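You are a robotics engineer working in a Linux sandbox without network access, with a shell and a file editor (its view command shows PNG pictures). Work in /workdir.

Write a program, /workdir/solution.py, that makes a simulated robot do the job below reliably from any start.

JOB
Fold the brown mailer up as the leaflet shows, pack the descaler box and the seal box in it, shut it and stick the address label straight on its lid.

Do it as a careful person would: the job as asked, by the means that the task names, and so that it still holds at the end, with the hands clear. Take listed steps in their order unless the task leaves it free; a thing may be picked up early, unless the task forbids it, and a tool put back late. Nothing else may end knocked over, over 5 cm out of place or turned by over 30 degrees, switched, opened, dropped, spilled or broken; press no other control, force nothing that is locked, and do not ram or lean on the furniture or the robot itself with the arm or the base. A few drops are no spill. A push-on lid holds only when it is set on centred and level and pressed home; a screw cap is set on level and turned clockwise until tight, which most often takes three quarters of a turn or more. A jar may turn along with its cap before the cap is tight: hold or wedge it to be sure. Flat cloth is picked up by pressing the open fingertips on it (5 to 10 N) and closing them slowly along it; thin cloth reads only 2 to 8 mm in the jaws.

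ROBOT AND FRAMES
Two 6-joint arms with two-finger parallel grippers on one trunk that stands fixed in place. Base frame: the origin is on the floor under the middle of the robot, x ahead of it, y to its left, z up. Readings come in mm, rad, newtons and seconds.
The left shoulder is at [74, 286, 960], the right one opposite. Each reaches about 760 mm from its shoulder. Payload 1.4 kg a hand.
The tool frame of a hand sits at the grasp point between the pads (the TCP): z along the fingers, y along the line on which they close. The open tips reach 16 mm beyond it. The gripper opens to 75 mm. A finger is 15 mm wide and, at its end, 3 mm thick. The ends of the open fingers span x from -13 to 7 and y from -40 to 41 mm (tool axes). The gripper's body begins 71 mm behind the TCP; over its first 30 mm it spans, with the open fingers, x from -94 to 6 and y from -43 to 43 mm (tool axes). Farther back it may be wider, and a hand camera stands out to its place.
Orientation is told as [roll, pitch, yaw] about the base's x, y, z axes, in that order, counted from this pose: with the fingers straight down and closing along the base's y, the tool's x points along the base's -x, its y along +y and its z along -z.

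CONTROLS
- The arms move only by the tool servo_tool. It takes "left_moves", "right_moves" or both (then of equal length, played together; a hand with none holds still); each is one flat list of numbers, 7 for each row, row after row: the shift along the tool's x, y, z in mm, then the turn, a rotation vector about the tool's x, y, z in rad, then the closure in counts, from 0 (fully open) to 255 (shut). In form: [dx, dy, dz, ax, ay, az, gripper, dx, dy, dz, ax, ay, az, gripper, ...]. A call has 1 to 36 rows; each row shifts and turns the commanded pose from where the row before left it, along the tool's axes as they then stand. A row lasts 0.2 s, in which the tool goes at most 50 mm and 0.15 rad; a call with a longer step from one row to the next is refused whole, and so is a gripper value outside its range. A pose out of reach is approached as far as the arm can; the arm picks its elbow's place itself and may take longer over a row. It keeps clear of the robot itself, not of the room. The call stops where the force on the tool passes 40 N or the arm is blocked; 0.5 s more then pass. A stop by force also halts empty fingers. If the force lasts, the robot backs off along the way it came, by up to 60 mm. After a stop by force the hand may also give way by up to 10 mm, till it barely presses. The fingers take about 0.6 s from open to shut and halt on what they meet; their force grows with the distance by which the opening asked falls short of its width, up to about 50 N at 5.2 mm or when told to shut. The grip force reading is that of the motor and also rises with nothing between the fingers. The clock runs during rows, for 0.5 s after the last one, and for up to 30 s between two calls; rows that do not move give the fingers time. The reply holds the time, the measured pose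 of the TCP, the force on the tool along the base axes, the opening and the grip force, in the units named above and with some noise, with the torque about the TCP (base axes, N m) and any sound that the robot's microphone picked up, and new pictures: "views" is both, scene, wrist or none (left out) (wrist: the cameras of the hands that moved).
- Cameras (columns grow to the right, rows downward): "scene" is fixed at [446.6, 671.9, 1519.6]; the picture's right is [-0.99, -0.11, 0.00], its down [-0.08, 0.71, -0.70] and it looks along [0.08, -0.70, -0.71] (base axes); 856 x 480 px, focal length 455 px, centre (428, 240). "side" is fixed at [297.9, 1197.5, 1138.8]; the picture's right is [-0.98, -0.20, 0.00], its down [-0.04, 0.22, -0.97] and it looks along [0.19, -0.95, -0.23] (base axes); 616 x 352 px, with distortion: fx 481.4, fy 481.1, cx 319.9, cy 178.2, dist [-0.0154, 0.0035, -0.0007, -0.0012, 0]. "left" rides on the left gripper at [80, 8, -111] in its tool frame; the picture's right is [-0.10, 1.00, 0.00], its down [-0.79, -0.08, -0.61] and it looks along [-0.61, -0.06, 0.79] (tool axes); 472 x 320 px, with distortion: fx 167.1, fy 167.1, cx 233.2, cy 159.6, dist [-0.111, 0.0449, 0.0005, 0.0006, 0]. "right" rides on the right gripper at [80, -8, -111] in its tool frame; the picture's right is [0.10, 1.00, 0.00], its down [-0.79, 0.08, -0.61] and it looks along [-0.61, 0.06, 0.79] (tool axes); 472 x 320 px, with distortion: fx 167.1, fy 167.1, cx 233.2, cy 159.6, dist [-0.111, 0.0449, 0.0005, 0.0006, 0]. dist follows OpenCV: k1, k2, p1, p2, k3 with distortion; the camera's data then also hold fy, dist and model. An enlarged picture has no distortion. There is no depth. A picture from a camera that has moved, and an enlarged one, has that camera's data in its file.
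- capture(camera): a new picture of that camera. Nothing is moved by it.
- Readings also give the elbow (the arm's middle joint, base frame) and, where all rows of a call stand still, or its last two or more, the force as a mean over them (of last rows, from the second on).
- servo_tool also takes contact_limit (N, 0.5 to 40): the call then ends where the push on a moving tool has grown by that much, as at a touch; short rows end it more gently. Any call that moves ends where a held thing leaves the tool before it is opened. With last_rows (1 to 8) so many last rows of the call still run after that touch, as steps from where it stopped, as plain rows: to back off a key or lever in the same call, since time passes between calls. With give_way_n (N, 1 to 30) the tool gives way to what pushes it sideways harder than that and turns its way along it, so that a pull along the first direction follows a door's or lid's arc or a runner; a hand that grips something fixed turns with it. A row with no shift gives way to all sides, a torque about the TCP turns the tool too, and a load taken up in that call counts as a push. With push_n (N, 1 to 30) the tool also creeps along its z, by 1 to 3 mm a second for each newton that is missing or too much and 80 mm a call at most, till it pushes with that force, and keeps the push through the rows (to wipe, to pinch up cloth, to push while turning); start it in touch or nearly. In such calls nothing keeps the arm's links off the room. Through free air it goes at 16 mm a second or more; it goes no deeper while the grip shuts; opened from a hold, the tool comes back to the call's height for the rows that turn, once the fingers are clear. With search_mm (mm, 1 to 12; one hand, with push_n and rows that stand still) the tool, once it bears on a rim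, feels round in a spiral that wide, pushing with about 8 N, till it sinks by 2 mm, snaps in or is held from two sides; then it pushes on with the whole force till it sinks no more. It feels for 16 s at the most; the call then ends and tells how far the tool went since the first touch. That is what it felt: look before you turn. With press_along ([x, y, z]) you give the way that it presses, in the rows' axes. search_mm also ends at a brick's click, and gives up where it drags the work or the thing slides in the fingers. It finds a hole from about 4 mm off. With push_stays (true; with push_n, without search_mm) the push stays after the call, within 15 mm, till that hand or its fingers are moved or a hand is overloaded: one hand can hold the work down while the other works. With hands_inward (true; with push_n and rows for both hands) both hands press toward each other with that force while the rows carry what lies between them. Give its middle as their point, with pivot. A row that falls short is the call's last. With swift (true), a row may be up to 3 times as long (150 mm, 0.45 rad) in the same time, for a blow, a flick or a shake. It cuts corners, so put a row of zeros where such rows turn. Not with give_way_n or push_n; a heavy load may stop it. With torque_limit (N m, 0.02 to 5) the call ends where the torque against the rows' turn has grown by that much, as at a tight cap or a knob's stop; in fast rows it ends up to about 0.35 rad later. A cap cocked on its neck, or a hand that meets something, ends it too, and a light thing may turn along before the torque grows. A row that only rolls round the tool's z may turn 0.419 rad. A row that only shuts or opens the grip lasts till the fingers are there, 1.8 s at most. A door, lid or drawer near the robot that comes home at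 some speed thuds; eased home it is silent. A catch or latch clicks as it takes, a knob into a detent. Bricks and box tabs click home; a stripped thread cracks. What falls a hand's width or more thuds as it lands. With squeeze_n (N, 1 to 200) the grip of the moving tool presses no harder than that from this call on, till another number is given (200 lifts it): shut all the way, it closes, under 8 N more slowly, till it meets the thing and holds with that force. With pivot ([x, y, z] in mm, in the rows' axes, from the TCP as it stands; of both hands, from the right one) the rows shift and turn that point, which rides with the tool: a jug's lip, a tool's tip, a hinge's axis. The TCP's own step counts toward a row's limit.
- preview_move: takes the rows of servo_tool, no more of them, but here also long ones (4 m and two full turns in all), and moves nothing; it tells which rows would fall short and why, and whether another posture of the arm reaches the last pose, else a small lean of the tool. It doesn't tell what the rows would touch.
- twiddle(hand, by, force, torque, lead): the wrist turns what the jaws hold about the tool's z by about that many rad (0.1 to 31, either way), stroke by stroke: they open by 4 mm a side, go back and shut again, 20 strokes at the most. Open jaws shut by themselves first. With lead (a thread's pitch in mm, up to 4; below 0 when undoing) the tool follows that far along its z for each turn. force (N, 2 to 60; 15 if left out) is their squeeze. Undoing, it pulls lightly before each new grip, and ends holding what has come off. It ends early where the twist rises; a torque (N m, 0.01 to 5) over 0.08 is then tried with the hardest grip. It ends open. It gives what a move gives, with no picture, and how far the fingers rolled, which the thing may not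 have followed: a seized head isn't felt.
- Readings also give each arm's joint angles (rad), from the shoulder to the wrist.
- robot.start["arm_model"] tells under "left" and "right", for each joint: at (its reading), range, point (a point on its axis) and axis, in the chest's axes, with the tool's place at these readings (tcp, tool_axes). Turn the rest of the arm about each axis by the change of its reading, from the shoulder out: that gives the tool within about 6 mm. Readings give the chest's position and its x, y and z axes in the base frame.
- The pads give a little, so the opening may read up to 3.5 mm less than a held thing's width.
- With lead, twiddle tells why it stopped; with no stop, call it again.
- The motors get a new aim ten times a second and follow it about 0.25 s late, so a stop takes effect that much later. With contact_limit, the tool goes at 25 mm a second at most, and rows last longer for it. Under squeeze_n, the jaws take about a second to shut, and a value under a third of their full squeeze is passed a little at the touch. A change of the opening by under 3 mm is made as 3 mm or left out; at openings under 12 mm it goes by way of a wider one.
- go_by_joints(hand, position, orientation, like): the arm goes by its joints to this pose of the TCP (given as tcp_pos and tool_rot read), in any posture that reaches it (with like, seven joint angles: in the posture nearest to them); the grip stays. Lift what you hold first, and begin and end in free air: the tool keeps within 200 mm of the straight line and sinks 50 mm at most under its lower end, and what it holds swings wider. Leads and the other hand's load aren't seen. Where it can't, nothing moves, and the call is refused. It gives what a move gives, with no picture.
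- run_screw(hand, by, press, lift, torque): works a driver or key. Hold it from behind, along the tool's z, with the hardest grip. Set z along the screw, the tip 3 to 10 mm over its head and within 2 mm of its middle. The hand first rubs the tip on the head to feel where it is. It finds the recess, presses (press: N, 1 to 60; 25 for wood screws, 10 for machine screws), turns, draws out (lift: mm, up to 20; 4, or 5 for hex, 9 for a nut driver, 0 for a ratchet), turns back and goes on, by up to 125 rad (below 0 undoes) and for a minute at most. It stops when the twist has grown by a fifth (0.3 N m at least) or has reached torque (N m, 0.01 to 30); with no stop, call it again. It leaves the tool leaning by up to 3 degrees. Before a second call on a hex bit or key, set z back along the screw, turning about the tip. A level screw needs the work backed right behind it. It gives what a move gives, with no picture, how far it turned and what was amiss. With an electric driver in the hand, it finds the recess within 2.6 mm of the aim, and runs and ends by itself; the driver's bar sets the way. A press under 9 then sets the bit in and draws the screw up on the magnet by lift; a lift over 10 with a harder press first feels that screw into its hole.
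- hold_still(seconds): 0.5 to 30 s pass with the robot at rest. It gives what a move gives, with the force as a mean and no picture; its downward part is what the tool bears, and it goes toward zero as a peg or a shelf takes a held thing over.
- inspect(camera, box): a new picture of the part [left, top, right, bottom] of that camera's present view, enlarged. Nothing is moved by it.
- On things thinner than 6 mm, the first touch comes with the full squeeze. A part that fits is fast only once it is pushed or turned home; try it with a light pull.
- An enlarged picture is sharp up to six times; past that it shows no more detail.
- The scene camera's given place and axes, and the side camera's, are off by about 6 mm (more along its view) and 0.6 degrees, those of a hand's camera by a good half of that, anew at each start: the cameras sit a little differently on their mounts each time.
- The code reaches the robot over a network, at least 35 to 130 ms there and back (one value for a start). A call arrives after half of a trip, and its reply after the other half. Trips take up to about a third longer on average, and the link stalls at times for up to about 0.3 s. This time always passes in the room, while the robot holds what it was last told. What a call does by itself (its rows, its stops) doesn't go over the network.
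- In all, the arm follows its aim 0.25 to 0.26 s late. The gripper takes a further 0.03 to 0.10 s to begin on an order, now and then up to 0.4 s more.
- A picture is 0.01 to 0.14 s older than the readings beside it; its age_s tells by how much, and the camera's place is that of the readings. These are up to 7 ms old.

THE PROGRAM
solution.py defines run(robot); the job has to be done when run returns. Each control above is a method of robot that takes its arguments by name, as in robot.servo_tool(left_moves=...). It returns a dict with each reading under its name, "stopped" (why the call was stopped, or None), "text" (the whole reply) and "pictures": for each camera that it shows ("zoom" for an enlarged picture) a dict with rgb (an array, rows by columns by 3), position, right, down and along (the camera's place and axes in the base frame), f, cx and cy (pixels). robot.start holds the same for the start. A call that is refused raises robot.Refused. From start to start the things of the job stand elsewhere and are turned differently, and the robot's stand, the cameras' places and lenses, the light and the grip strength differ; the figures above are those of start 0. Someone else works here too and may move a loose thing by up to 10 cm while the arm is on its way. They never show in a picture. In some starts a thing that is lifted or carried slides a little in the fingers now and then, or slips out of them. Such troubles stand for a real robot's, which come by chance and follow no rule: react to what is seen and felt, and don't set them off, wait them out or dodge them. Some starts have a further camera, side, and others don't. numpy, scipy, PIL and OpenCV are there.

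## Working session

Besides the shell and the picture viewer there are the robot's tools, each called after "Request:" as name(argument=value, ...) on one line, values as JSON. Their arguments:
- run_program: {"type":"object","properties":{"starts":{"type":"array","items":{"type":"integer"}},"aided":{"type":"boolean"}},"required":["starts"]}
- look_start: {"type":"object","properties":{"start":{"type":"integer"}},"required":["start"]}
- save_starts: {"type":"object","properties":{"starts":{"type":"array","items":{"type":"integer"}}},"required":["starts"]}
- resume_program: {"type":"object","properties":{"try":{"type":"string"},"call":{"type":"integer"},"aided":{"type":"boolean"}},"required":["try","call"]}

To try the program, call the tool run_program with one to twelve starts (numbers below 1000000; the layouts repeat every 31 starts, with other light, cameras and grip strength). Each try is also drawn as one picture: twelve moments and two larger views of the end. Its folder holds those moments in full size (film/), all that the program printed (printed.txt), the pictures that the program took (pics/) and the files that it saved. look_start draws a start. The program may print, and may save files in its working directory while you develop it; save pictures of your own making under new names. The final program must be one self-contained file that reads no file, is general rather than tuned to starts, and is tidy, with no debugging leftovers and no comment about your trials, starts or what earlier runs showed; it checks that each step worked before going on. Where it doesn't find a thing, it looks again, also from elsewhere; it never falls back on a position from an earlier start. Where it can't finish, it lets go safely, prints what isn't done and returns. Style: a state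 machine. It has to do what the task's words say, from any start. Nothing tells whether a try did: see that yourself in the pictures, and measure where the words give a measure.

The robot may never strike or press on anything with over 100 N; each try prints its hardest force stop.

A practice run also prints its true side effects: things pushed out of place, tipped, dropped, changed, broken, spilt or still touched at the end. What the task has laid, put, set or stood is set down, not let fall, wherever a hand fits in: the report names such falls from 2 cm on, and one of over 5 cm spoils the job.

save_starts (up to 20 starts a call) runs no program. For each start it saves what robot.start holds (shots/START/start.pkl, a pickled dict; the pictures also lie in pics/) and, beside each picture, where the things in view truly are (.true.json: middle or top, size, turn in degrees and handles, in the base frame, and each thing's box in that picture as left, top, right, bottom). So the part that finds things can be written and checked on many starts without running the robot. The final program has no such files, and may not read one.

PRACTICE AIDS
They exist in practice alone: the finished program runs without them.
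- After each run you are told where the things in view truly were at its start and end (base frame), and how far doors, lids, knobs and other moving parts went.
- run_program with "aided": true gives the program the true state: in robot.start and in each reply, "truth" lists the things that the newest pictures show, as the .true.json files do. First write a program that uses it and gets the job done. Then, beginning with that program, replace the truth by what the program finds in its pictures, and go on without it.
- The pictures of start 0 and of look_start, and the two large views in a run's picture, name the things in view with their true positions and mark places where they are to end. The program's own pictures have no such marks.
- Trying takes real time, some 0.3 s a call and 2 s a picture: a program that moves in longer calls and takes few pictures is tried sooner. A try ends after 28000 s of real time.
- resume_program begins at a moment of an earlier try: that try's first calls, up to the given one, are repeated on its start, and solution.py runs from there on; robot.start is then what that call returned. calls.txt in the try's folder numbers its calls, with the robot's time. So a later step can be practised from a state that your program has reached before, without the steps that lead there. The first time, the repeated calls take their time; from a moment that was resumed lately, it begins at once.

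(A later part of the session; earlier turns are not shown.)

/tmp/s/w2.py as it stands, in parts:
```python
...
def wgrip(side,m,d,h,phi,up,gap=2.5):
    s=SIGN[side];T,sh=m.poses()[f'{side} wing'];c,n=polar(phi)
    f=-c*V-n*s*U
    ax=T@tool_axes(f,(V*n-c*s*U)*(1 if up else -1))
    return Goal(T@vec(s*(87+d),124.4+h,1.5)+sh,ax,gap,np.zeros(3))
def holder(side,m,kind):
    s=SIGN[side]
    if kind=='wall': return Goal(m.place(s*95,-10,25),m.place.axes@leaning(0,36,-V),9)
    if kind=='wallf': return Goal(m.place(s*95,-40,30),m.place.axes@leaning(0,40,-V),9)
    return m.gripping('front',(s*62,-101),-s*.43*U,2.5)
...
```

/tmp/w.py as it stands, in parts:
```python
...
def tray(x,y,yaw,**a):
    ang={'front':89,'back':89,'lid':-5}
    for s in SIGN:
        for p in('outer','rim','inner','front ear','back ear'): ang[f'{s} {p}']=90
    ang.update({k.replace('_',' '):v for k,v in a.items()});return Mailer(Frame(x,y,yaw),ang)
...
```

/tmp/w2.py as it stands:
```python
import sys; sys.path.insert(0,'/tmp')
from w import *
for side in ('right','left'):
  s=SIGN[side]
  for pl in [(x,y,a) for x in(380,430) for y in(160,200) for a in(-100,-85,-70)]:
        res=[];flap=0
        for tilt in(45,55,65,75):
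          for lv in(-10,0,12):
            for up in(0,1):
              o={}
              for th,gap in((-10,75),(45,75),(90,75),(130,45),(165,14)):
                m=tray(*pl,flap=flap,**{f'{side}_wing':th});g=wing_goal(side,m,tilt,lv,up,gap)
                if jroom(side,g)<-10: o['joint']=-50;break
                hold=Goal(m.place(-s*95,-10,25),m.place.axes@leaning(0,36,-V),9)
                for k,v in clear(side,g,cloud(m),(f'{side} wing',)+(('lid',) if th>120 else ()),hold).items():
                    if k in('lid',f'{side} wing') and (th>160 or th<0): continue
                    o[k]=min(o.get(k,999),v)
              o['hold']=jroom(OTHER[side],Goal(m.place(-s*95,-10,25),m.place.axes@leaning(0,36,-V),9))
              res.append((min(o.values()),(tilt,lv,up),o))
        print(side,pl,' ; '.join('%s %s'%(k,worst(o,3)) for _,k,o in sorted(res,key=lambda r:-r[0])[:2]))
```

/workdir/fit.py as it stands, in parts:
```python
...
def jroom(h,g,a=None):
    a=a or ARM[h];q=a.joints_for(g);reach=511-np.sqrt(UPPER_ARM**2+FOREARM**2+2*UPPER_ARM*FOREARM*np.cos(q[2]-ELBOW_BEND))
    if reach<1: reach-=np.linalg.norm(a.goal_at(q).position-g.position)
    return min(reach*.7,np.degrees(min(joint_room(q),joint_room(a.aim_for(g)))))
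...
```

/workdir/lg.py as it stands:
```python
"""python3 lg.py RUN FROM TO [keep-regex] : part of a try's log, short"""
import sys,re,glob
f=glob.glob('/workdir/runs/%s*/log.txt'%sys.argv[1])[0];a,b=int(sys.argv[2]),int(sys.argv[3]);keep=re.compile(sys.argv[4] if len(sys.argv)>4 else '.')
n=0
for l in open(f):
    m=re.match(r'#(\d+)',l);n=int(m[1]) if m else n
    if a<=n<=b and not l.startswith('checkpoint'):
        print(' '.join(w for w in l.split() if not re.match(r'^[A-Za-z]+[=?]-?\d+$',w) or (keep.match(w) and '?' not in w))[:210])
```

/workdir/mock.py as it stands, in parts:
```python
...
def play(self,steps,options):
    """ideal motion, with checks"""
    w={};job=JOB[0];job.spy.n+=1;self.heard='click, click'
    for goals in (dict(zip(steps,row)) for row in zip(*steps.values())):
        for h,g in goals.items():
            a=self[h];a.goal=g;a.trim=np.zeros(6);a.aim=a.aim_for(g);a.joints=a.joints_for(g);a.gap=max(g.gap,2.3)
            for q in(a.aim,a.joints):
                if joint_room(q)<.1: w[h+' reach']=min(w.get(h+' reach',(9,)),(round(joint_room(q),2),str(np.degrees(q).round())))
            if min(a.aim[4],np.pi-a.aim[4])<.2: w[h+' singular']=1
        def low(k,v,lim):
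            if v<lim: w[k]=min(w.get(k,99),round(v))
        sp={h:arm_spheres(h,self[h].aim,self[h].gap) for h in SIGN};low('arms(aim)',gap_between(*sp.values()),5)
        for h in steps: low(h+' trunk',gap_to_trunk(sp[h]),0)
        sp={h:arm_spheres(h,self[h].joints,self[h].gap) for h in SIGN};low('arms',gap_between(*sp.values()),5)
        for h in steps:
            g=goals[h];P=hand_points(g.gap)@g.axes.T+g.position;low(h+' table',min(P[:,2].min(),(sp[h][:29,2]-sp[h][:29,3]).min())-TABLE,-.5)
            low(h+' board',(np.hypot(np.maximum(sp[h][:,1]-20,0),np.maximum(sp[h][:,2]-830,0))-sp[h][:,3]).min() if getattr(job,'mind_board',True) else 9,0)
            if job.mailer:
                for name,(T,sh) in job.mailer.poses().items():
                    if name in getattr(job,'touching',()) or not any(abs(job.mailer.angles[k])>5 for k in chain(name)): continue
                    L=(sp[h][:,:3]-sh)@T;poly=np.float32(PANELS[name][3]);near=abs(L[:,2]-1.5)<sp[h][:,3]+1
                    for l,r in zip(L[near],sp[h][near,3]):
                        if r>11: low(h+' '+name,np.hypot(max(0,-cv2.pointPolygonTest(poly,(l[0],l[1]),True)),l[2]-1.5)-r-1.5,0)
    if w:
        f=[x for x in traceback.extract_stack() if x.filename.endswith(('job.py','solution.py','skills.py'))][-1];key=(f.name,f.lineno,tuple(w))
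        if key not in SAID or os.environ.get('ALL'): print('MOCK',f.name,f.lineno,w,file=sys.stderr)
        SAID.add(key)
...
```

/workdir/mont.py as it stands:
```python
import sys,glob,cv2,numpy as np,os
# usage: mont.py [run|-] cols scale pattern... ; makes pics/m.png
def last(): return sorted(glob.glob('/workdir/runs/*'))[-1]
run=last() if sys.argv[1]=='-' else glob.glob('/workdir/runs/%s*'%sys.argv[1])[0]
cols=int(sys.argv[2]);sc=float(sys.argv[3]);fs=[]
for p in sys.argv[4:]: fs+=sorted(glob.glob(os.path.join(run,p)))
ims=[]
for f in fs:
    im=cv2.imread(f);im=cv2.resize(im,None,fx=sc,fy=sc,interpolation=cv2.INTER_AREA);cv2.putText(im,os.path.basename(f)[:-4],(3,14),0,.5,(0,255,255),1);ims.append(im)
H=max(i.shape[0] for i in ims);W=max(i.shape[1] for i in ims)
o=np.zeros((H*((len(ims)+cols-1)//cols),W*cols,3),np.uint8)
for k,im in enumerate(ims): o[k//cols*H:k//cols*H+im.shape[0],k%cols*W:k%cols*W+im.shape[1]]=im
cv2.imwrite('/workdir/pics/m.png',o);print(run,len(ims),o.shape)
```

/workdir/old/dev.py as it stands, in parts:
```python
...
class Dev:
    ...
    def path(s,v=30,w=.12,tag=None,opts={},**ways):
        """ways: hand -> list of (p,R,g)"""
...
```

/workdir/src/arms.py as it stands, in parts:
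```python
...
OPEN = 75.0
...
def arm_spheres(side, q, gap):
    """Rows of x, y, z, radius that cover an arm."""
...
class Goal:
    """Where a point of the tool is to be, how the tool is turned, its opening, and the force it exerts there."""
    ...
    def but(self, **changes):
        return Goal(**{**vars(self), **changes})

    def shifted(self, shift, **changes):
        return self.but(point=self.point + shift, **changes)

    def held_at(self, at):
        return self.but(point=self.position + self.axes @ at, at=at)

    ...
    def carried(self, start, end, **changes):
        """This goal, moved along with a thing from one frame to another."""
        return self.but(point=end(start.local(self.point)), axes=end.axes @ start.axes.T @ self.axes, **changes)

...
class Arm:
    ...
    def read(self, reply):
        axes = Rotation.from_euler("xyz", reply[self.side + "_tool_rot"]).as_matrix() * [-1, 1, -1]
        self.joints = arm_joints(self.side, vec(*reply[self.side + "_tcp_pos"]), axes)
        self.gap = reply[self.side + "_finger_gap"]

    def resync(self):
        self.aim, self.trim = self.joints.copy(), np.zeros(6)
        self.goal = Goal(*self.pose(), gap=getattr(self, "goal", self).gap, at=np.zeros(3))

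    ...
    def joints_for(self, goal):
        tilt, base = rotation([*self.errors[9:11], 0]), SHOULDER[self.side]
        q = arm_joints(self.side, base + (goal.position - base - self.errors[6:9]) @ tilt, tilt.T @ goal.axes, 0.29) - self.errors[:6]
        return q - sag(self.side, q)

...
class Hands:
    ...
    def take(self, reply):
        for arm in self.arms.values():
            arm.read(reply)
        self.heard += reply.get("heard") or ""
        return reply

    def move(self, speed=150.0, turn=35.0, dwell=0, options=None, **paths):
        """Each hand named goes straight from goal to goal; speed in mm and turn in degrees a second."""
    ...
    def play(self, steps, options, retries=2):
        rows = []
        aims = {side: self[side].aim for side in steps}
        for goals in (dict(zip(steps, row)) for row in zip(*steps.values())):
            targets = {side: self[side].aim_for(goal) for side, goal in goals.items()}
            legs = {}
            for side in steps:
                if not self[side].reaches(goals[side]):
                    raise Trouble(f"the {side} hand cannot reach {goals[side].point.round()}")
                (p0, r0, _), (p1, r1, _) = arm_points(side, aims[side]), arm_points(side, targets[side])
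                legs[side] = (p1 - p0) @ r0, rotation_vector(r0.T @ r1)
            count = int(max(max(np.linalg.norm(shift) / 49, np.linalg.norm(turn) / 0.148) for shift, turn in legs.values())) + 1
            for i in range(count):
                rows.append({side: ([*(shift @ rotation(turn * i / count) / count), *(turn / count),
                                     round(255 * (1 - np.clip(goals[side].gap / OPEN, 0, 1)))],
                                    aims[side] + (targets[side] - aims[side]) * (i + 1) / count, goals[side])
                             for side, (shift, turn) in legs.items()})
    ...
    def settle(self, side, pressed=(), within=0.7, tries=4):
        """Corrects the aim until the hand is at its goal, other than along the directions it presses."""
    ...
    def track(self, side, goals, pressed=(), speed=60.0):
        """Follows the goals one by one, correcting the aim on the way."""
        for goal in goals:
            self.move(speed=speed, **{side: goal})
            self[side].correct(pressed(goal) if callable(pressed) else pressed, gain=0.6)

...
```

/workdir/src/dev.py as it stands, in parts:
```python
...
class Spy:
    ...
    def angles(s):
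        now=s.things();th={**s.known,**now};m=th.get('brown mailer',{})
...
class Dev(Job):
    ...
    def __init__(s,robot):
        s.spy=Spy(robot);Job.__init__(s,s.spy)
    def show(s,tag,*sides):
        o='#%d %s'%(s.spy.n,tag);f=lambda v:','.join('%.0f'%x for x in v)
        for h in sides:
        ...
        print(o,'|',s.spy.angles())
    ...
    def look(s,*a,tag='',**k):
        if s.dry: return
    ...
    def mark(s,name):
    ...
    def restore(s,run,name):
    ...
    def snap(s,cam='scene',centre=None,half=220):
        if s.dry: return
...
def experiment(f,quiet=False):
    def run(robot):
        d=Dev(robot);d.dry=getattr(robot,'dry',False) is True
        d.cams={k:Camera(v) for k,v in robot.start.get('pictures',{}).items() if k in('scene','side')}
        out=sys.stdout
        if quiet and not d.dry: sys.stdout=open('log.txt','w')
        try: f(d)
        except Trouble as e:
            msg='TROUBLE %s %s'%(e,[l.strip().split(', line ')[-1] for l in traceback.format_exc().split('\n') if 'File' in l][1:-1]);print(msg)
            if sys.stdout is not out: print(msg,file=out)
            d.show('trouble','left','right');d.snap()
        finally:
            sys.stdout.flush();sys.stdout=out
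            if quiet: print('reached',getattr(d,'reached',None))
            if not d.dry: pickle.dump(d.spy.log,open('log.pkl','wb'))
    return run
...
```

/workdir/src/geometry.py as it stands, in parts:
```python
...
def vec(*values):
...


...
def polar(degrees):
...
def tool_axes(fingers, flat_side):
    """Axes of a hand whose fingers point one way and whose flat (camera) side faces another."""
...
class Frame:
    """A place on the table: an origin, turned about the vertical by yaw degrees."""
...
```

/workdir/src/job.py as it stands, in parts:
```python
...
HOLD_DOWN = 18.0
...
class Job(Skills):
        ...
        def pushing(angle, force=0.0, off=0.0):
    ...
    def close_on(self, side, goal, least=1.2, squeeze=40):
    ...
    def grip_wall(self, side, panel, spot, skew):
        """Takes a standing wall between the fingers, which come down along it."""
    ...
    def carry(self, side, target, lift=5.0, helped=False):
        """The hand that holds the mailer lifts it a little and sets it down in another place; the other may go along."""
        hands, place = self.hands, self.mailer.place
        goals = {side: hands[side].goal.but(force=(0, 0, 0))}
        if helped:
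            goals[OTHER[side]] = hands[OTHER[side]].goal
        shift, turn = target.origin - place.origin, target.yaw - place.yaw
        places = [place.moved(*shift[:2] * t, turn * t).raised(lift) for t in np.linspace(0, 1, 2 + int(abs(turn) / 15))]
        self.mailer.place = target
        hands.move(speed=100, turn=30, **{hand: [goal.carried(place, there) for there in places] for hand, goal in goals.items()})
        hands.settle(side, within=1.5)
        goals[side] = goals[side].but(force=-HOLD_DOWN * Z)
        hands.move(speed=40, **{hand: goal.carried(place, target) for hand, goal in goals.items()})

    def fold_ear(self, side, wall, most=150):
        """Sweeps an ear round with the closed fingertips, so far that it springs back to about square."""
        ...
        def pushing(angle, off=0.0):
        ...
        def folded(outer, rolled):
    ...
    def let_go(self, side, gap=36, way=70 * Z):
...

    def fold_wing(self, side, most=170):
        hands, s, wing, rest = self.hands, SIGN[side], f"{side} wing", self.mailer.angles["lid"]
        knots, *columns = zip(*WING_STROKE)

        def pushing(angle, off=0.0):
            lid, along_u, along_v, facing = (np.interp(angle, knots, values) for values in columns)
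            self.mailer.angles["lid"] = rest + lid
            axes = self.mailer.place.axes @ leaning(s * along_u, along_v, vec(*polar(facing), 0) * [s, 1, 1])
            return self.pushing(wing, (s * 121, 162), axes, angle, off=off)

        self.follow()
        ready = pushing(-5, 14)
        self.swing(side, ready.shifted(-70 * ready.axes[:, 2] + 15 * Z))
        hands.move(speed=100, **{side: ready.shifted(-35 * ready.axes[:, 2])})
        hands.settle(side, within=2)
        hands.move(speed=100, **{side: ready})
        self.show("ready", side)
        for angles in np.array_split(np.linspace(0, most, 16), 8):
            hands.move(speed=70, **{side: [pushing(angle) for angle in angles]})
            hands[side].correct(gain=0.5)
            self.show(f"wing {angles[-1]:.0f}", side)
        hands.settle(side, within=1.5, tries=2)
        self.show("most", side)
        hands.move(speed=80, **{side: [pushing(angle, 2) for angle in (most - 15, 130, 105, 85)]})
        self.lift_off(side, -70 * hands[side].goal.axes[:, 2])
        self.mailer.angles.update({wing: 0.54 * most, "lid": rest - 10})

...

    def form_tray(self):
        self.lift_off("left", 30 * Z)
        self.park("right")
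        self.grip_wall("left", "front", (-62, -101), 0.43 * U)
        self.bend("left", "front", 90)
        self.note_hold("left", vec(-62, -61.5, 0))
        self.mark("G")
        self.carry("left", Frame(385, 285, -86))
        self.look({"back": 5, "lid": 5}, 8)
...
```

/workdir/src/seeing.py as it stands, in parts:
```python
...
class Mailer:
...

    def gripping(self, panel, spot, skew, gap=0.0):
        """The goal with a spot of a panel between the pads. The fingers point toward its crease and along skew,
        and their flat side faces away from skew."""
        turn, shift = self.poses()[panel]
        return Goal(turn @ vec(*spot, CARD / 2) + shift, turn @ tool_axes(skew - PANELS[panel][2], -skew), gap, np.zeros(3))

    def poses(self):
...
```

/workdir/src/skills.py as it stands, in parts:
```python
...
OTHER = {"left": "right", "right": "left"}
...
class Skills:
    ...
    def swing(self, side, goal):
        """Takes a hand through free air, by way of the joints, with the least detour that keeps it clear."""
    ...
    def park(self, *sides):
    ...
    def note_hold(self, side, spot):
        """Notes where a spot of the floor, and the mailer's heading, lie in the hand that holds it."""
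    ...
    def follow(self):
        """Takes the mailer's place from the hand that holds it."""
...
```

```bash
cd /workdir; python3 - <<'E'
import re
p='src/job.py';t=open(p).read()
a=t.index('    def fold_wing(');b=t.index('    def form_tray(')
t=t[:a]+'''    def crease(self, side, holding, states, rest):
        """Takes a free panel between the fingers, bends it through the states, and lets it go where it rests."""
        hands, grip = self.hands, holding(self.mailer, 0.0).but(gap=40, force=(0, 0, 0))
        self.swing(side, grip.shifted(-75 * grip.axes[:, 2]))
        hands.move(**{side: grip.shifted(-40 * grip.axes[:, 2])})
        hands.settle(side, within=2)
        hands.move(speed=80, **{side: grip})
        hands.settle(side, within=2, tries=2)
        self.close_on(side, grip)
        self.show("gripped", side)
        for share, state in enumerate(states, 1):
            hands.track(side, [holding(self.mailer.folded(state), share / len(states))])
            self.show(f"bend {list(state.values())}", side, OTHER[side])
        hands[side].trim = np.zeros(6)
        half = {name: (rest[name] + states[-1][name]) / 2 for name in rest}
        hands.move(speed=80, **{side: [holding(self.mailer.folded(state), share).but(force=(0, 0, 0)) for state, share in ((half, 0.8), (rest, 0.6))]})
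        self.mailer.angles.update(rest)
        self.let_go(side, 34, -70 * hands[side].goal.axes[:, 2])

    def crease_wing(self, side):
        s, wing = SIGN[side], f"{side} wing"

        def holding(state, share):
            return state.gripping(wing, (s * 131, 207), -V / np.tan(np.radians(55 + 9 * share)), flat_side=-V)

        self.follow()
        self.crease(side, holding, [{wing: angle} for angle in (30, 60, 90, 115)], {wing: 62})

    def pinch_wing(self, side, most=168.0):
        """One finger sweeps a creased wing inward while the other goes behind the lid; closing folds it nearly flat."""
        hands, s, wing = self.hands, SIGN[side], f"{side} wing"
        self.follow()
        lid, start = self.mailer.poses()["lid"][0], self.mailer.angles[wing]
        axes = lid @ tool_axes(-s * U - 0.58 * V, s * U)

        def pinching(angle, off=0.0):
            gap = 40 * polar(max(angle, 90))[1] + np.interp(angle, (105, 145), (16, 3))
            goal = self.pushing(wing, (s * (WING_HINGE + 40), 207), axes, angle, gap, off, lid[:, 2])
            return goal.but(force=np.interp(angle, (110, 145), (1.5, 0)) * goal.force)

        ready = pinching(start, 14)
        self.swing(side, ready.shifted(-70 * axes[:, 2]))
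        hands.move(**{side: ready.shifted(-30 * axes[:, 2])})
        hands.settle(side, within=2)
        hands.move(speed=80, **{side: ready})
        for angle in (start + 8, 90, 108, 125, 142, 156):
            hands.track(side, [pinching(angle)])
            self.show(f"sweep {angle:.0f}", side, OTHER[side])
        hands[side].trim = np.zeros(6)
        hands.move(dwell=3, **{side: pinching(most)})
        self.show(f"pinched {hands[side].gap}", side, OTHER[side])
        clear = hands[side].goal.held_at(np.zeros(3)).shifted(22 * lid[:, 2], gap=OPEN)
        hands.move(speed=80, **{side: [pinching(145), pinching(125), clear]})
        hands.move(**{side: clear.shifted(-110 * axes[:, 2])})
        self.mailer.angles[wing] = 0.54 * most

    def crease_flap(self, side):
        def holding(state, share):
            goal = state.gripping("flap", (0, 288), -SIGN[side] * np.tan(np.radians(62 - 10 * share)) * U)
            return goal.but(force=-2 * state.poses()["lid"][0][:, 2])

        self.follow()
        states = [{"lid": lid, "flap": flap} for lid, flap in ((-18, 35), (-32, 70), (-42, 100), (-47, 122))]
        self.crease(side, holding, states, {"lid": -15, "flap": 60})

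'''+t[b:]
open(p,'w').write(t)
p='src/seeing.py';t=open(p).read()
t=t.replace('''    def gripping(self, panel, spot, skew, gap=0.0):
        """The goal with a spot of a panel between the pads. The fingers point toward its crease and along skew,
        and their flat side faces away from skew."""
        turn, shift = self.poses()[panel]
        return Goal(turn @ vec(*spot, CARD / 2) + shift, turn @ tool_axes(skew - PANELS[panel][2], -skew), gap, np.zeros(3))''','''    def gripping(self, panel, spot, skew, gap=0.0, flat_side=None):
        """The goal with a spot of a panel between the pads. The fingers point toward its crease and along skew;
        unless told otherwise, their flat side faces away from skew."""
        turn, shift = self.poses()[panel]
        axes = tool_axes(skew - PANELS[panel][2], -skew if flat_side is None else flat_side)
        return Goal(turn @ vec(*spot, CARD / 2) + shift, turn @ axes, gap, np.zeros(3))''')
open(p,'w').write(t)
E
cat > solution.py <<'E'
import sys; sys.path.insert(0,'/workdir/src')
from dev import *
@quietly
def run(d):
    d.restore('069_start0','P');H=d.hands;d.touching=('left wing','right wing','flap','right outer','right inner','right rim','front')
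    d.carry('right',Frame(402,235,-62));d.look({'lid':8},8)
    d.crease_wing('left');d.look({'lid':10,'left wing':15},8);d.snap(half=150);d.mark('W1')
    d.pinch_wing('left');d.look({'lid':10,'left wing':15},8);d.snap(half=150);d.mark('W2')
    d.grip_wall('left','front',(-42,-104),1.1*U);d.let_go('right');d.note_hold('left',vec(-42,-61.5,0));d.park('right')
    d.carry('left',Frame(395,163,-89));d.look({'lid':8},8);d.mark('W3')
    d.crease_wing('right');d.look({'lid':10,'right wing':15},8);d.mark('W4')
    d.pinch_wing('right');d.look({'lid':10,'right wing':15},8);d.snap(half=150);d.mark('W5')
    d.crease_flap('right');d.park('right');d.look({'lid':10,'flap':15},8);d.snap(half=150);d.mark('W6')
E
python3 mock.py 0
```

```text
MOCK swing 59 {'left reach': (np.float64(-0.03), '[ 43.  35.  80.  90.  38. 113.]')}
MOCK crease 386 {'left reach': (np.float64(0.06), '[ 41.  34.  84.  85.  37. 110.]')}
MOCK pinch_wing 424 {'left reach': (np.float64(0.01), '[ 42.  37.  83.  87.  34. 115.]')}
MOCK pinch_wing 435 {'left reach': (np.float64(0.01), '[ 40.  28.  89.  87.  33. 111.]')}
MOCK carry 221 {'left left outer': -3, 'left left rim': -3, 'left left inner': -2}
MOCK crease 393 {'arms': 3}
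MOCK pinch_wing 428 {'right lid': -5}
MOCK pinch_wing 431 {'right lid': -10}
MOCK pinch_wing 434 {'right lid': -7}
MOCK crease 393 {'right lid': -4}
MOCK crease 397 {'right lid': -9}
mock done []
```

```bash
cd /workdir; sed -i 's/Frame(402,235,-62)/Frame(412,215,-54)/;s/(-42,-104),1.1\*U/(-48,-104),1.15*U/;s/vec(-42,-61.5,0)/vec(-48,-61.5,0)/;s/Frame(395,163,-89)/Frame(402,165,-88)/' solution.py; sed -i 's/for angle in (30, 60, 90, 115)\], {wing: 62})/for angle in (30, 60, 88, 110)], {wing: 60})/' src/job.py; sed -i "s/low('arms',gap_between(\*sp.values()),5)/low('arms',gap_between(*sp.values()),20)/" mock.py; ALL=1 python3 mock.py 0
```

```text
MOCK crease 393 {'arms': 13}
MOCK let_go 380 {'left trunk': 0}
MOCK carry 221 {'left left front ear': -2, 'left left outer': -5, 'left left rim': -4, 'left left inner': -4}
MOCK pinch_wing 428 {'right lid': -5}
MOCK pinch_wing 428 {'right lid': -9}
MOCK pinch_wing 431 {'right lid': -10}
MOCK pinch_wing 434 {'right lid': -7}
MOCK crease 393 {'right lid': -4}
MOCK crease 393 {'right lid': -13}
MOCK crease 397 {'right lid': -9}
mock done []
```

```bash
cat > /tmp/s/dbg.py <<'E'
import sys; sys.path.insert(0,'/tmp/s')
from w2 import *
class J(Job):
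    def __init__(s): pass
j=J()
for side in SIGN:
    s=SIGN[side];wing=f'{side} wing';j.mailer=tray(402,165,-88);lid=j.mailer.poses()['lid'][0];axes=lid@tool_axes(-s*U-.58*V,s*U)
    for angle in(60,90,125,156,168):
        gap=40*polar(max(angle,90))[1]+np.interp(angle,(105,145),(16,3))
        g=j.pushing(wing,(s*127,207),axes,angle,gap,0,lid[:,2]);T,sh=j.mailer.poses()['lid']
        print(side,angle,round(gap),[((g.position+g.axes@vec(0,k*gap/2,16)-sh)@T).round() for k in(-1,1)],g.at)
E
cd /workdir; python3 /tmp/s/dbg.py
```

```text
left 60 56 [array([-112.,  201.,   33.]), array([-112.,  201.,  -23.])] [ -7.  -30.5  16. ]
left 90 56 [array([-92., 201.,  40.]), array([-92., 201., -16.])] [ -7.  -29.5  16. ]
left 125 42 [array([-69., 201.,  35.]), array([-69., 201.,  -8.])] [ -7.  -21.6  16. ]
left 156 19 [array([-54., 202.,  19.]), array([-54., 202.,  -0.])] [-6.2 -9.8 16. ]
left 168 11 [array([-50., 203.,  11.]), array([-50., 203.,  -0.])] [-4.4 -5.8 16. ]
right 60 56 [array([112., 201., -23.]), array([112., 201.,  33.])] [-7.  30.5 16. ]
right 90 56 [array([ 92., 201., -16.]), array([ 92., 201.,  40.])] [-7.  29.5 16. ]
right 125 42 [array([ 69., 201.,  -8.]), array([ 69., 201.,  35.])] [-7.  21.6 16. ]
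right 156 19 [array([ 54., 202.,  -0.]), array([ 54., 202.,  19.])] [-6.2  9.8 16. ]
right 168 11 [array([ 50., 203.,  -0.]), array([ 50., 203.,  11.])] [-4.4  5.8 16. ]
```

Request:
resume_program(try="069_start0", call=449, aided=true)

```text
start 0: the program ran to its end; ended at 699 s after 16 calls; force stops 0; side effects: sp box left dust is still touched; sp box right side is still touched; sp box right inner is still touched; picture: runs/073_start0/film.png
truly, at the start (base frame, mm): brown mailer middle [424.0, 115.0, 741.0], turned -84.0 degrees; descaler box middle [561.0, -416.0, 762.0], turned -17.0 degrees; brown mailer inside top [428.0, 115.0, 743.0], turned -84.0 degrees; seal box middle [586.0, -335.0, 761.0], turned -17.0 degrees; address label middle [616.0, -241.0, 827.0], turned -17.0 degrees; brown mailer right front ear middle [345.0, -16.0, 741.0], turned to -0.0 degrees (shut 90.0, open 0.0); brown mailer front wall middle [332.0, 106.0, 741.0], turned to 0.0 degrees (shut 90.0, open 0.0); brown mailer right outer wall middle [437.0, -15.0, 741.0], turned to 0.0 degrees (shut 90.0, open 0.0); brown mailer right wall top middle [440.0, -49.0, 741.0], turned to 0.0 degrees (shut 90.0, open 0.0); brown mailer left front ear middle [321.0, 228.0, 741.0], turned to -0.0 degrees (shut 90.0, open 0.0); brown mailer right inner wall middle [443.0, -84.0, 741.0], turned to 0.0 degrees (shut 90.0, open 0.0); brown mailer left outer wall middle [412.0, 244.0, 741.0], turned to 0.0 degrees (shut 90.0, open 0.0); brown mailer right back ear middle [527.0, 2.0, 741.0], turned to 0.0 degrees (shut 90.0, open 0.0); brown mailer back wall middle [517.0, 124.0, 741.0], turned to -0.0 degrees (shut 90.0, open 0.0); brown mailer left wall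 top middle [408.0, 279.0, 741.0], turned to 0.0 degrees (shut 90.0, open 0.0); brown mailer left inner wall middle [405.0, 313.0, 741.0], turned to 0.0 degrees (shut 90.0, open 0.0)
truly, at the end (base frame, mm): brown mailer middle [414.0, 217.0, 746.0], turned -57.0 degrees; descaler box middle [561.0, -416.0, 762.0], turned -17.0 degrees; seal box middle [586.0, -335.0, 761.0], turned -17.0 degrees; address label middle [616.0, -241.0, 827.0], turned -17.0 degrees; brown mailer right front ear middle [438.0, 119.0, 777.0], turned to 89.7 degrees (shut 90.0, open 0.0); brown mailer right outer wall middle [468.0, 136.0, 778.0], turned to 90.1 degrees (shut 90.0, open 0.0); brown mailer right inner wall middle [464.0, 141.0, 779.0], turned to 99.8 degrees (shut 90.0, open 0.0); brown mailer left lid wing middle [400.0, 305.0, 868.0], turned to 108.3 degrees (shut 90.0, open 0.0); brown mailer right wall top middle [466.0, 139.0, 810.0], turned to 80.6 degrees (shut 90.0, open 0.0); brown mailer right back ear middle [495.0, 157.0, 777.0], turned to 89.7 degrees (shut 90.0, open 0.0); brown mailer left wall top middle [361.0, 297.0, 808.0], turned to 80.7 degrees (shut 90.0, open 0.0); brown mailer lid middle [463.0, 251.0, 868.0], turned to 3.1 degrees (shut 90.0, open 0.0); brown mailer front wall middle [362.0, 183.0, 777.0], turned to 89.2 degrees (shut 90.0, open 0.0); brown mailer tuck flap middle [459.0, 249.0, 956.0], turned to 0.4 degrees (shut 90.0, open 0.0); brown mailer left inner wall middle [363.0, 294.0, 778.0], turned to 98.6 degrees (shut 90.0, open 0.0); brown mailer left outer wall middle [360.0, 300.0, 776.0], turned to 89.6 degrees (shut 90.0, open 0.0)
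truly, parts that move: brown mailer right front ear turns from 90 (shut) to 0 (open) degrees: -0 at the start, -0 to 89.8 on the way, 89.7 at the end; brown mailer front wall turns from 90 (shut) to 0 (open) degrees: 0 at the start, 0 to 89.2 on the way, 89.2 at the end; brown mailer right outer wall turns from 90 (shut) to 0 (open) degrees: 0 at the start, 0 to 90.3 on the way, 90.1 at the end; brown mailer right wall top turns from 90 (shut) to 0 (open) degrees: 0 at the start, 0 to 81.3 on the way, 80.6 at the end; brown mailer left front ear turns from 90 (shut) to 0 (open) degrees: -0 at the start, -0 to -0 on the way, -0 at the end; brown mailer right inner wall turns from 90 (shut) to 0 (open) degrees: 0 at the start, 0 to 99.8 on the way, 99.8 at the end; brown mailer left outer wall turns from 90 (shut) to 0 (open) degrees: 0 at the start, 0 to 89.6 on the way, 89.6 at the end; brown mailer right back ear turns from 90 (shut) to 0 (open) degrees: 0 at the start, 0 to 89.8 on the way, 89.7 at the end
TROUBLE a move was cut short: row 4 (row 4: the arm would meet the other arm; short by 3.0 mm and 0.07 rad) ['7, in run', '408, in crease_wing', '393, in crease', '295, in track', '242, in move']
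reached None
```

```bash
cd /workdir; python3 lg.py 073 449 480 'lw|LID'; cat > /tmp/s/dbg.py <<'E'
import sys; sys.path.insert(0,'/tmp/s')
from w2 import *
for pl in((412,215,-54),(402,235,-62),(430,235,-62),(450,225,-58),(430,200,-66)):
  for W,phi in((110,64),(110,54),(100,60)):
    m=tray(*pl,left_wing=W);g=wgrip('left',m,44,83,phi,0);H=holder('right',m,'wall')
    a,b=(arm_spheres(h,ARM[h].joints_for(x),x.gap) for h,x in(('left',g),('right',H)))
    D=np.linalg.norm(a[:,None,:3]-b[None,:,:3],axis=2)-a[:,None,3]-b[None,:,3];i,j=np.unravel_index(D.argmin(),D.shape)
    g0=wgrip('left',tray(*pl),44,83,55,0)
    print(pl,W,phi,round(D.min()),i,j,'room',round(jroom('left',g)),round(jroom('left',g0.shifted(-70*g0.axes[:,2]))),round(jroom('right',H)))
E
python3 /tmp/s/dbg.py
```

```text
#460 gripped |l e-1,0,1 F1,0,0 o2 g2.1 | 404,219,744 y-54 t1 LID=-4
#461 bend [30] |l e-4,-1,0 F2,1,-1 o4 g2.3 |r e5,-13,2 F-1,3,-12 o74 g8.7 | 405,219,744 y-54 t1 lw=28 LID=-3
#462 bend [60] |l e-1,-2,-1 F2,4,-3 o6 g2.3 |r e7,-13,3 F-1,3,-12 o75 g8.7 | 407,218,744 y-54 t1 lw=58 LID=-1
#463 bend [88] |l e0,-2,-2 F0,1,1 o7 g2.1 |r e8,-12,3 F-1,3,-12 o75 g8.7 | 410,218,744 y-55 t1 lw=88
#464 extra {'left hand out of reach, approached as far as the arm can': 'row 4 (row 4: the arm would meet the other arm; short by 3.0 mm and 0.07 rad)'}
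TROUBLE a move was cut short: row 4 (row 4: the arm would meet the other arm; short by 3.0 mm and 0.07 rad) ['7, in run', '408, in crease_wing', '393, in crease', '295, in track', '242, in move']
#464 trouble |l e0,0,0 F0,0,0 o0 g2.1 |r e11,-11,3 F-1,3,-12 o75 g8.7 | 414,217,746 y-57 t1 lw=108 LID=3
(412, 215, -54) 110 64 19 19 21 room 31 19 38
(412, 215, -54) 110 54 42 19 21 room 41 19 38
(412, 215, -54) 100 60 57 19 21 room 38 19 38
(402, 235, -62) 110 64 33 19 21 room 37 3 36
(402, 235, -62) 110 54 54 19 19 room 43 3 36
(402, 235, -62) 100 60 69 34 19 room 31 3 36
(430, 235, -62) 110 64 35 19 21 room 38 4 24
(430, 235, -62) 110 54 57 19 19 room 47 4 24
(430, 235, -62) 100 60 71 34 19 room 36 4 24
(450, 225, -58) 110 64 30 19 21 room 35 13 18
(450, 225, -58) 110 54 52 19 21 room 44 13 18
(450, 225, -58) 100 60 67 19 21 room 43 13 18
(430, 200, -66) 110 64 33 19 21 room 37 6 45
(430, 200, -66) 110 54 54 19 19 room 46 6 45
(430, 200, -66) 100 60 69 34 19 room 38 6 45
```

```bash
cd /workdir; python3 - <<'E'
p='src/job.py';t=open(p).read()
t=t.replace("-V / np.tan(np.radians(55 + 9 * share)), flat_side=-V)","-0.7 * V, flat_side=-V)")
open(p,'w').write(t)
E
sed -i 's/Frame(412,215,-54)/Frame(415,225,-56)/' solution.py; ALL=1 python3 mock.py 0 2>&1 | grep -v lid
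```

```text
MOCK carry 221 {'left left outer': -4, 'left left rim': -4, 'left left front ear': -1, 'left left inner': -3}
mock done []
```

Request:
resume_program(try="069_start0", call=449, aided=true)

```text
start 0: the program ran to its end; ended at 770 s after 69 calls; force stops 0; side effects: sp box front is still touched; picture: runs/074_start0/film.png
truly, at the start (base frame, mm): brown mailer middle [424.0, 115.0, 741.0], turned -84.0 degrees; descaler box middle [561.0, -416.0, 762.0], turned -17.0 degrees; brown mailer inside top [428.0, 115.0, 743.0], turned -84.0 degrees; seal box middle [586.0, -335.0, 761.0], turned -17.0 degrees; address label middle [616.0, -241.0, 827.0], turned -17.0 degrees; brown mailer right front ear middle [345.0, -16.0, 741.0], turned to -0.0 degrees (shut 90.0, open 0.0); brown mailer front wall middle [332.0, 106.0, 741.0], turned to 0.0 degrees (shut 90.0, open 0.0); brown mailer right outer wall middle [437.0, -15.0, 741.0], turned to 0.0 degrees (shut 90.0, open 0.0); brown mailer right wall top middle [440.0, -49.0, 741.0], turned to 0.0 degrees (shut 90.0, open 0.0); brown mailer left front ear middle [321.0, 228.0, 741.0], turned to -0.0 degrees (shut 90.0, open 0.0); brown mailer right inner wall middle [443.0, -84.0, 741.0], turned to 0.0 degrees (shut 90.0, open 0.0); brown mailer left outer wall middle [412.0, 244.0, 741.0], turned to 0.0 degrees (shut 90.0, open 0.0); brown mailer right back ear middle [527.0, 2.0, 741.0], turned to 0.0 degrees (shut 90.0, open 0.0); brown mailer back wall middle [517.0, 124.0, 741.0], turned to -0.0 degrees (shut 90.0, open 0.0); brown mailer left wall top middle [408.0, 279.0, 741.0], turned to 0.0 degrees (shut 90.0, open 0.0); brown mailer left inner wall middle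 [405.0, 313.0, 741.0], turned to 0.0 degrees (shut 90.0, open 0.0)
truly, at the end (base frame, mm): brown mailer middle [398.0, 171.0, 742.0], turned -88.0 degrees; descaler box middle [561.0, -416.0, 762.0], turned -17.0 degrees; seal box middle [586.0, -335.0, 761.0], turned -17.0 degrees; address label middle [616.0, -241.0, 827.0], turned -17.0 degrees; brown mailer front wall middle [337.0, 170.0, 773.0], turned to 90.0 degrees (shut 90.0, open 0.0); brown mailer right lid wing middle [468.0, 63.0, 865.0], turned to -0.0 degrees (shut 90.0, open 0.0); brown mailer left inner wall middle [395.0, 263.0, 775.0], turned to 98.5 degrees (shut 90.0, open 0.0); brown mailer left outer wall middle [395.0, 270.0, 773.0], turned to 89.6 degrees (shut 90.0, open 0.0); brown mailer left wall top middle [395.0, 267.0, 805.0], turned to 80.7 degrees (shut 90.0, open 0.0); brown mailer tuck flap middle [471.0, 174.0, 952.0], turned to 0.4 degrees (shut 90.0, open 0.0); brown mailer back wall middle [460.0, 173.0, 773.0], turned to 89.6 degrees (shut 90.0, open 0.0); brown mailer left lid wing middle [439.0, 263.0, 867.0], turned to 80.9 degrees (shut 90.0, open 0.0); brown mailer right front ear middle [367.0, 75.0, 772.0], turned to 89.6 degrees (shut 90.0, open 0.0); brown mailer lid middle [465.0, 174.0, 864.0], turned to -4.2 degrees (shut 90.0, open 0.0); brown mailer right inner wall middle [401.0, 80.0, 775.0], turned to 99.6 degrees (shut 90.0, open 0.0); brown mailer right wall top middle [401.0, 76.0, 805.0], turned to 79.6 degrees (shut 90.0, open 0.0)
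truly, parts that move: brown mailer right front ear turns from 90 (shut) to 0 (open) degrees: -0 at the start, -0 to 89.9 on the way, 89.6 at the end; brown mailer front wall turns from 90 (shut) to 0 (open) degrees: 0 at the start, 0 to 90 on the way, 90 at the end; brown mailer right outer wall turns from 90 (shut) to 0 (open) degrees: 0 at the start, 0 to 90.4 on the way, 89.6 at the end; brown mailer right wall top turns from 90 (shut) to 0 (open) degrees: 0 at the start, 0 to 81.3 on the way, 79.6 at the end; brown mailer left front ear turns from 90 (shut) to 0 (open) degrees: -0 at the start, -0 to -0 on the way, -0 at the end; brown mailer right inner wall turns from 90 (shut) to 0 (open) degrees: 0 at the start, 0 to 100 on the way, 99.6 at the end; brown mailer left outer wall turns from 90 (shut) to 0 (open) degrees: 0 at the start, 0 to 89.6 on the way, 89.6 at the end; brown mailer right back ear turns from 90 (shut) to 0 (open) degrees: 0 at the start, 0 to 89.9 on the way, 89.6 at the end
TROUBLE the right hand closed on nothing ['11, in run', '408, in crease_wing', '390, in crease']
reached W3
```

```bash
cd /workdir; python3 lg.py 074 449 540 'lw|rw|LID'; python3 mont.py 074 3 0.5 'pics/*zoom.png'; ls runs/074*/pics | grep zoom.png
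```

```text
#461 gripped |l e1,-1,-1 F-0,1,1 o3 g2.1 | 408,229,744 y-56 t1 LID=-5
#462 bend [30] |l e-1,-1,0 F1,1,-0 o2 g2.1 |r e5,-14,2 F-1,3,-12 o74 g8.7 | 406,230,744 y-56 t1 lw=28 LID=-4
#463 bend [60] |l e-0,1,1 F1,1,-0 o3 g2.1 |r e5,-14,2 F-1,3,-12 o74 g8.7 | 408,229,744 y-56 t1 lw=59 LID=-4
#464 bend [88] |l e-0,1,-0 F0,-1,1 o3 g2.1 |r e6,-14,2 F-1,3,-12 o73 g8.7 | 408,228,744 y-56 t1 lw=87 LID=-4
#465 bend [110] |l e0,1,0 F0,-1,1 o2 g2.1 |r e7,-15,1 F-1,3,-12 o73 g8.7 | 409,227,744 y-56 t1 lw=110 LID=-4
seen q0.65 ~0 ~8 [408.4 224.2] -56.7 lw=77
#473 MARK W1 | 407,227,743 y-56 t1 lw=54 LID=-4
#478 sweep 85 |l e8,-5,7 F1,1,1 o6 |r e8,-15,1 F-1,3,-12 o73 g8.7 | 409,226,744 y-56 t1 lw=94 LID=-4
#479 sweep 90 |l e5,0,6 F1,1,0 o3 |r e8,-15,1 F-1,3,-12 o73 g8.7 | 410,226,744 y-56 t1 lw=94 LID=-4
#480 sweep 108 |l e-2,6,-1 F1,1,0 o7 |r e12,-14,1 F-1,3,-12 o73 g8.7 | 413,224,743 y-57 t1 lw=99 LID=-6
#481 sweep 125 |l e-6,3,-3 F1,1,0 o7 |r e14,-13,1 F-1,3,-12 o73 g8.7 | 415,224,744 y-57 t1 lw=106 LID=-8
#482 sweep 142 |l e-8,0,-4 F3,0,-0 o7 |r e17,-13,1 F-2,3,-12 o73 g8.7 | 417,221,743 y-58 t1 lw=118 LID=-1
#483 sweep 156 |l e-5,3,-3 F2,-0,1 o10 |r e24,-12,1 F-2,3,-12 o73 g8.7 | 424,217,744 y-59 t1 lw=127
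#484 extra {'stopped in row 3 (left hand)': 'the held thing left the tool; the commanded pose is now the measured one'}
#485 pinched 11.6 |l e-8,6,-6 F1,-1,1 o9 |r e27,-13,0 F-2,3,-12 o72 g8.7 | 423,216,743 y-59 t1 lw=147 LID=-3
seen q0.80 ~0 ~1 [423.9 212.6] -59.1 lw=89
#491 MARK W2 | 423,216,743 y-59 t1 lw=80 LID=-4
seen q0.83 ~0 [398.8 168.1] -88.8 lw=89
#509 MARK W3 | 398,171,742 y-88 lw=80 LID=-4
TROUBLE the right hand closed on nothing ['11, in run', '408, in crease_wing', '390, in crease']
#517 trouble |l e-2,-3,-2 F-1,0,-16 o43 g2.3 |r e0,14,55 F-4,-1,-10 o53 | 398,171,742 y-88 lw=80 LID=-4
/workdir/runs/074_start0 8 (720, 1284, 3)
510_zoom.png
515_zoom.png
531_zoom.png
535_zoom.png
550_zoom.png
553_zoom.png
570_zoom.png
581_zoom.png
```

```bash
cd /workdir; tail -12 runs/074_start0/calls.txt | cut -c1-200; python3 mont.py 074 2 0.7 'pics/5[78]*zoom.png'
```

```text
507 755.1 s inspect
508 755.2 s capture
509 755.4 s capture
510 761.7 s servo_tool
511 762.7 s servo_tool
512 763.7 s servo_tool
513 764.6 s servo_tool
514 765.8 s servo_tool
515 766.8 s servo_tool
516 767.6 s servo_tool
517 770.2 s servo_tool
518 770.4 s inspect
/workdir/runs/074_start0 2 (336, 1198, 3)
```

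View /workdir/pics/m.png

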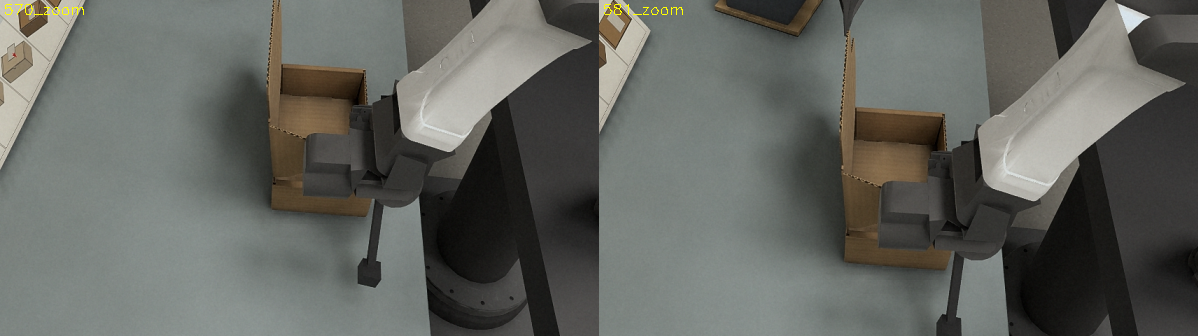

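```bash
cd /workdir; python3 - <<'E'
p='src/arms.py';t=open(p).read()
t=t.replace('''                for side in steps:
                    self[side].resync()
                if "left the tool"''','''                idle = {side: (arm.goal, arm.trim) for side, arm in self.arms.items() if side not in steps and reply["stopped"]}
                for side in [*steps, *idle]:
                    self[side].resync()
                for side, (goal, self[side].trim) in idle.items():
                    self.move(speed=80, **{side: goal})
                if "left the tool"''')
t=t.replace('''        self.gap = reply[self.side + "_finger_gap"]
''','''        self.gap = reply[self.side + "_finger_gap"]
        self.wrench = np.r_[reply[self.side + "_contact_force"], 1000 * vec(*reply[self.side + "_ft_torque"])]
''')
open(p,'w').write(t)
p='src/dev.py';t=open(p).read()
t=t.replace("s.spy=Spy(robot);Job.__init__(s,s.spy)","""s.spy=Spy(robot);Job.__init__(s,s.spy);s.spy.wrenches=[];take=s.hands.take
        def spying(reply):
            s.spy.wrenches+=[(s.spy.n-1,h,a.aim.copy(),a.joints.copy(),a.wrench) for h,a in s.hands.arms.items() if hasattr(a,'wrench')];return take(reply)
        s.hands.take=spying""")
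t=t.replace("pickle.dump(d.spy.log,open('log.pkl','wb'))","pickle.dump(d.spy.log,open('log.pkl','wb'));pickle.dump(d.spy.wrenches,open('wrench.pkl','wb'))")
open(p,'w').write(t)
p='src/job.py';t=open(p).read()
a=t.index('        self.follow()\n        lid, start = self.mailer.poses()["lid"][0]');b=t.index('    def crease_flap')
t=t[:a]+'''        start = self.mailer.angles[wing]

        def pinching(angle, off=0.0):
            lid = self.mailer.poses()["lid"][0]
            gap = 42 * polar(max(angle, 90))[1] + np.interp(angle, (105, 145, most), (16, 3, 0))
            goal = self.pushing(wing, (s * (WING_HINGE + 42), 207), lid @ tool_axes(-s * U - 0.58 * V, s * U), angle, gap, off, lid[:, 2])
            return goal.but(force=np.interp(angle, (125, most), (1.5, 0.5)) * np.linalg.norm(goal.force) * -s * lid[:, 0])

        self.follow()
        ready = pinching(start, 14)
        self.swing(side, ready.shifted(-70 * ready.axes[:, 2]))
        hands.move(**{side: ready.shifted(-30 * ready.axes[:, 2])})
        hands.settle(side, within=2)
        hands.move(speed=80, **{side: ready})
        for angle in (start + 15, 90, 108, 125, 140, 154):
            self.follow()
            hands.track(side, [pinching(angle)])
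            self.show(f"sweep {angle:.0f}", side, OTHER[side])
        self.follow()
        hands.move(dwell=3, **{side: pinching(most)})
        self.show(f"pinched {hands[side].gap}", side, OTHER[side])
        hands[side].trim = np.zeros(6)
        clear = pinching(most).held_at(np.zeros(3)).shifted(24 * self.mailer.poses()["lid"][0][:, 2], gap=OPEN, force=(0, 0, 0))
        hands.move(speed=80, **{side: [pinching(145), pinching(125), clear]})
        hands.move(**{side: clear.shifted(-110 * clear.axes[:, 2])})
        self.mailer.angles[wing] = 0.54 * most

'''+t[b:]
t=t.replace("{wing: 60})","{wing: 55})").replace("(-42, 100), (-47, 122))]","(-40, 96), (-44, 116))]").replace('{"lid": -15, "flap": 60}','{"lid": -15, "flap": 55}')
t=t.replace('''        goals[side] = goals[side].but(force=-HOLD_DOWN * Z)
        hands.move(speed=40, **{hand: goal.carried(place, target) for hand, goal in goals.items()})
''','''        goals[side] = goals[side].but(force=-HOLD_DOWN * Z)
        hands.move(speed=40, **{hand: goal.carried(place, target) for hand, goal in goals.items()})
        self.show("set down", side)
''')
open(p,'w').write(t)
E
cat > solution.py <<'E'
import sys; sys.path.insert(0,'/workdir/src')
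from dev import *
@quietly
def run(d):
    d.restore('074_start0','W1');H=d.hands;d.touching=tuple(PANELS);d.mailer.angles['left wing']=55
    d.pinch_wing('left');d.look({'lid':10},8);d.snap(half=150);d.mark('W2')
    d.grip_wall('left','front',(-48,-104),1.15*U);d.let_go('right');d.note_hold('left',vec(-48,-61.5,0));d.park('right')
    d.carry('left',Frame(402,165,-88));d.look({'lid':8},8);d.mark('W3')
    d.crease_wing('right');d.look({'lid':10},8);d.mark('W4')
    d.pinch_wing('right');d.look({'lid':10},8);d.snap(half=150);d.mark('W5')
    d.crease_flap('right');d.park('right');d.look({'lid':10,'flap':15},8);d.snap(half=150);d.mark('W6')
E
grep checkpoint runs/074_start0/log.txt; python3 mock.py 0
```

```text
checkpoint W1 call 473
checkpoint W2 call 491
checkpoint W3 call 509mock done []
```

Request:
resume_program(try="074_start0", call=473, aided=true)

```text
start 0: the program ran to its end; ended at 770 s after 46 calls; force stops 0; side effects: sp box front is still touched; picture: runs/075_start0/film.png
truly, at the start (base frame, mm): brown mailer middle [424.0, 115.0, 741.0], turned -84.0 degrees; descaler box middle [561.0, -416.0, 762.0], turned -17.0 degrees; brown mailer inside top [428.0, 115.0, 743.0], turned -84.0 degrees; seal box middle [586.0, -335.0, 761.0], turned -17.0 degrees; address label middle [616.0, -241.0, 827.0], turned -17.0 degrees; brown mailer right front ear middle [345.0, -16.0, 741.0], turned to -0.0 degrees (shut 90.0, open 0.0); brown mailer front wall middle [332.0, 106.0, 741.0], turned to 0.0 degrees (shut 90.0, open 0.0); brown mailer right outer wall middle [437.0, -15.0, 741.0], turned to 0.0 degrees (shut 90.0, open 0.0); brown mailer right wall top middle [440.0, -49.0, 741.0], turned to 0.0 degrees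 (shut 90.0, open 0.0); brown mailer left front ear middle [321.0, 228.0, 741.0], turned to -0.0 degrees (shut 90.0, open 0.0); brown mailer right inner wall middle [443.0, -84.0, 741.0], turned to 0.0 degrees (shut 90.0, open 0.0); brown mailer left outer wall middle [412.0, 244.0, 741.0], turned to 0.0 degrees (shut 90.0, open 0.0); brown mailer right back ear middle [527.0, 2.0, 741.0], turned to 0.0 degrees (shut 90.0, open 0.0); brown mailer back wall middle [517.0, 124.0, 741.0], turned to -0.0 degrees (shut 90.0, open 0.0); brown mailer left wall top middle [408.0, 279.0, 741.0], turned to 0.0 degrees (shut 90.0, open 0.0); brown mailer left inner wall middle [405.0, 313.0, 741.0], turned to 0.0 degrees (shut 90.0, open 0.0)
truly, at the end (base frame, mm): brown mailer middle [398.0, 176.0, 742.0], turned -88.0 degrees; descaler box middle [561.0, -416.0, 762.0], turned -17.0 degrees; seal box middle [586.0, -335.0, 761.0], turned -17.0 degrees; address label middle [616.0, -241.0, 827.0], turned -17.0 degrees; brown mailer front wall middle [336.0, 173.0, 773.0], turned to 90.3 degrees (shut 90.0, open 0.0); brown mailer right lid wing middle [474.0, 68.0, 865.0], turned to -0.0 degrees (shut 90.0, open 0.0); brown mailer left inner wall middle [394.0, 267.0, 775.0], turned to 98.5 degrees (shut 90.0, open 0.0); brown mailer left outer wall middle [394.0, 274.0, 773.0], turned to 89.6 degrees (shut 90.0, open 0.0); brown mailer left wall top middle [394.0, 271.0, 805.0], turned to 80.7 degrees (shut 90.0, open 0.0); brown mailer tuck flap middle [482.0, 179.0, 950.0], turned to 0.4 degrees (shut 90.0, open 0.0); brown mailer back wall middle [459.0, 178.0, 773.0], turned to 89.5 degrees (shut 90.0, open 0.0); brown mailer lid middle [469.0, 179.0, 864.0], turned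 to -8.4 degrees (shut 90.0, open 0.0); brown mailer right front ear middle [368.0, 79.0, 772.0], turned to 89.6 degrees (shut 90.0, open 0.0); brown mailer left lid wing middle [442.0, 264.0, 868.0], turned to 92.4 degrees (shut 90.0, open 0.0); brown mailer right inner wall middle [402.0, 84.0, 775.0], turned to 99.5 degrees (shut 90.0, open 0.0); brown mailer right wall top middle [402.0, 80.0, 805.0], turned to 79.7 degrees (shut 90.0, open 0.0)
truly, parts that move: brown mailer right front ear turns from 90 (shut) to 0 (open) degrees: -0 at the start, -0 to 89.9 on the way, 89.6 at the end; brown mailer front wall turns from 90 (shut) to 0 (open) degrees: 0 at the start, 0 to 90.3 on the way, 90.3 at the end; brown mailer right outer wall turns from 90 (shut) to 0 (open) degrees: 0 at the start, 0 to 90.4 on the way, 89.6 at the end; brown mailer right wall top turns from 90 (shut) to 0 (open) degrees: 0 at the start, 0 to 81.3 on the way, 79.7 at the end; brown mailer left front ear turns from 90 (shut) to 0 (open) degrees: -0 at the start, -0 to -0 on the way, -0 at the end; brown mailer right inner wall turns from 90 (shut) to 0 (open) degrees: 0 at the start, 0 to 99.9 on the way, 99.5 at the end; brown mailer left outer wall turns from 90 (shut) to 0 (open) degrees: 0 at the start, 0 to 89.6 on the way, 89.6 at the end; brown mailer right back ear turns from 90 (shut) to 0 (open) degrees: 0 at the start, 0 to 89.9 on the way, 89.6 at the end
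TROUBLE the right hand closed on nothing ['9, in run', '409, in crease_wing', '391, in crease']
reached W3
```

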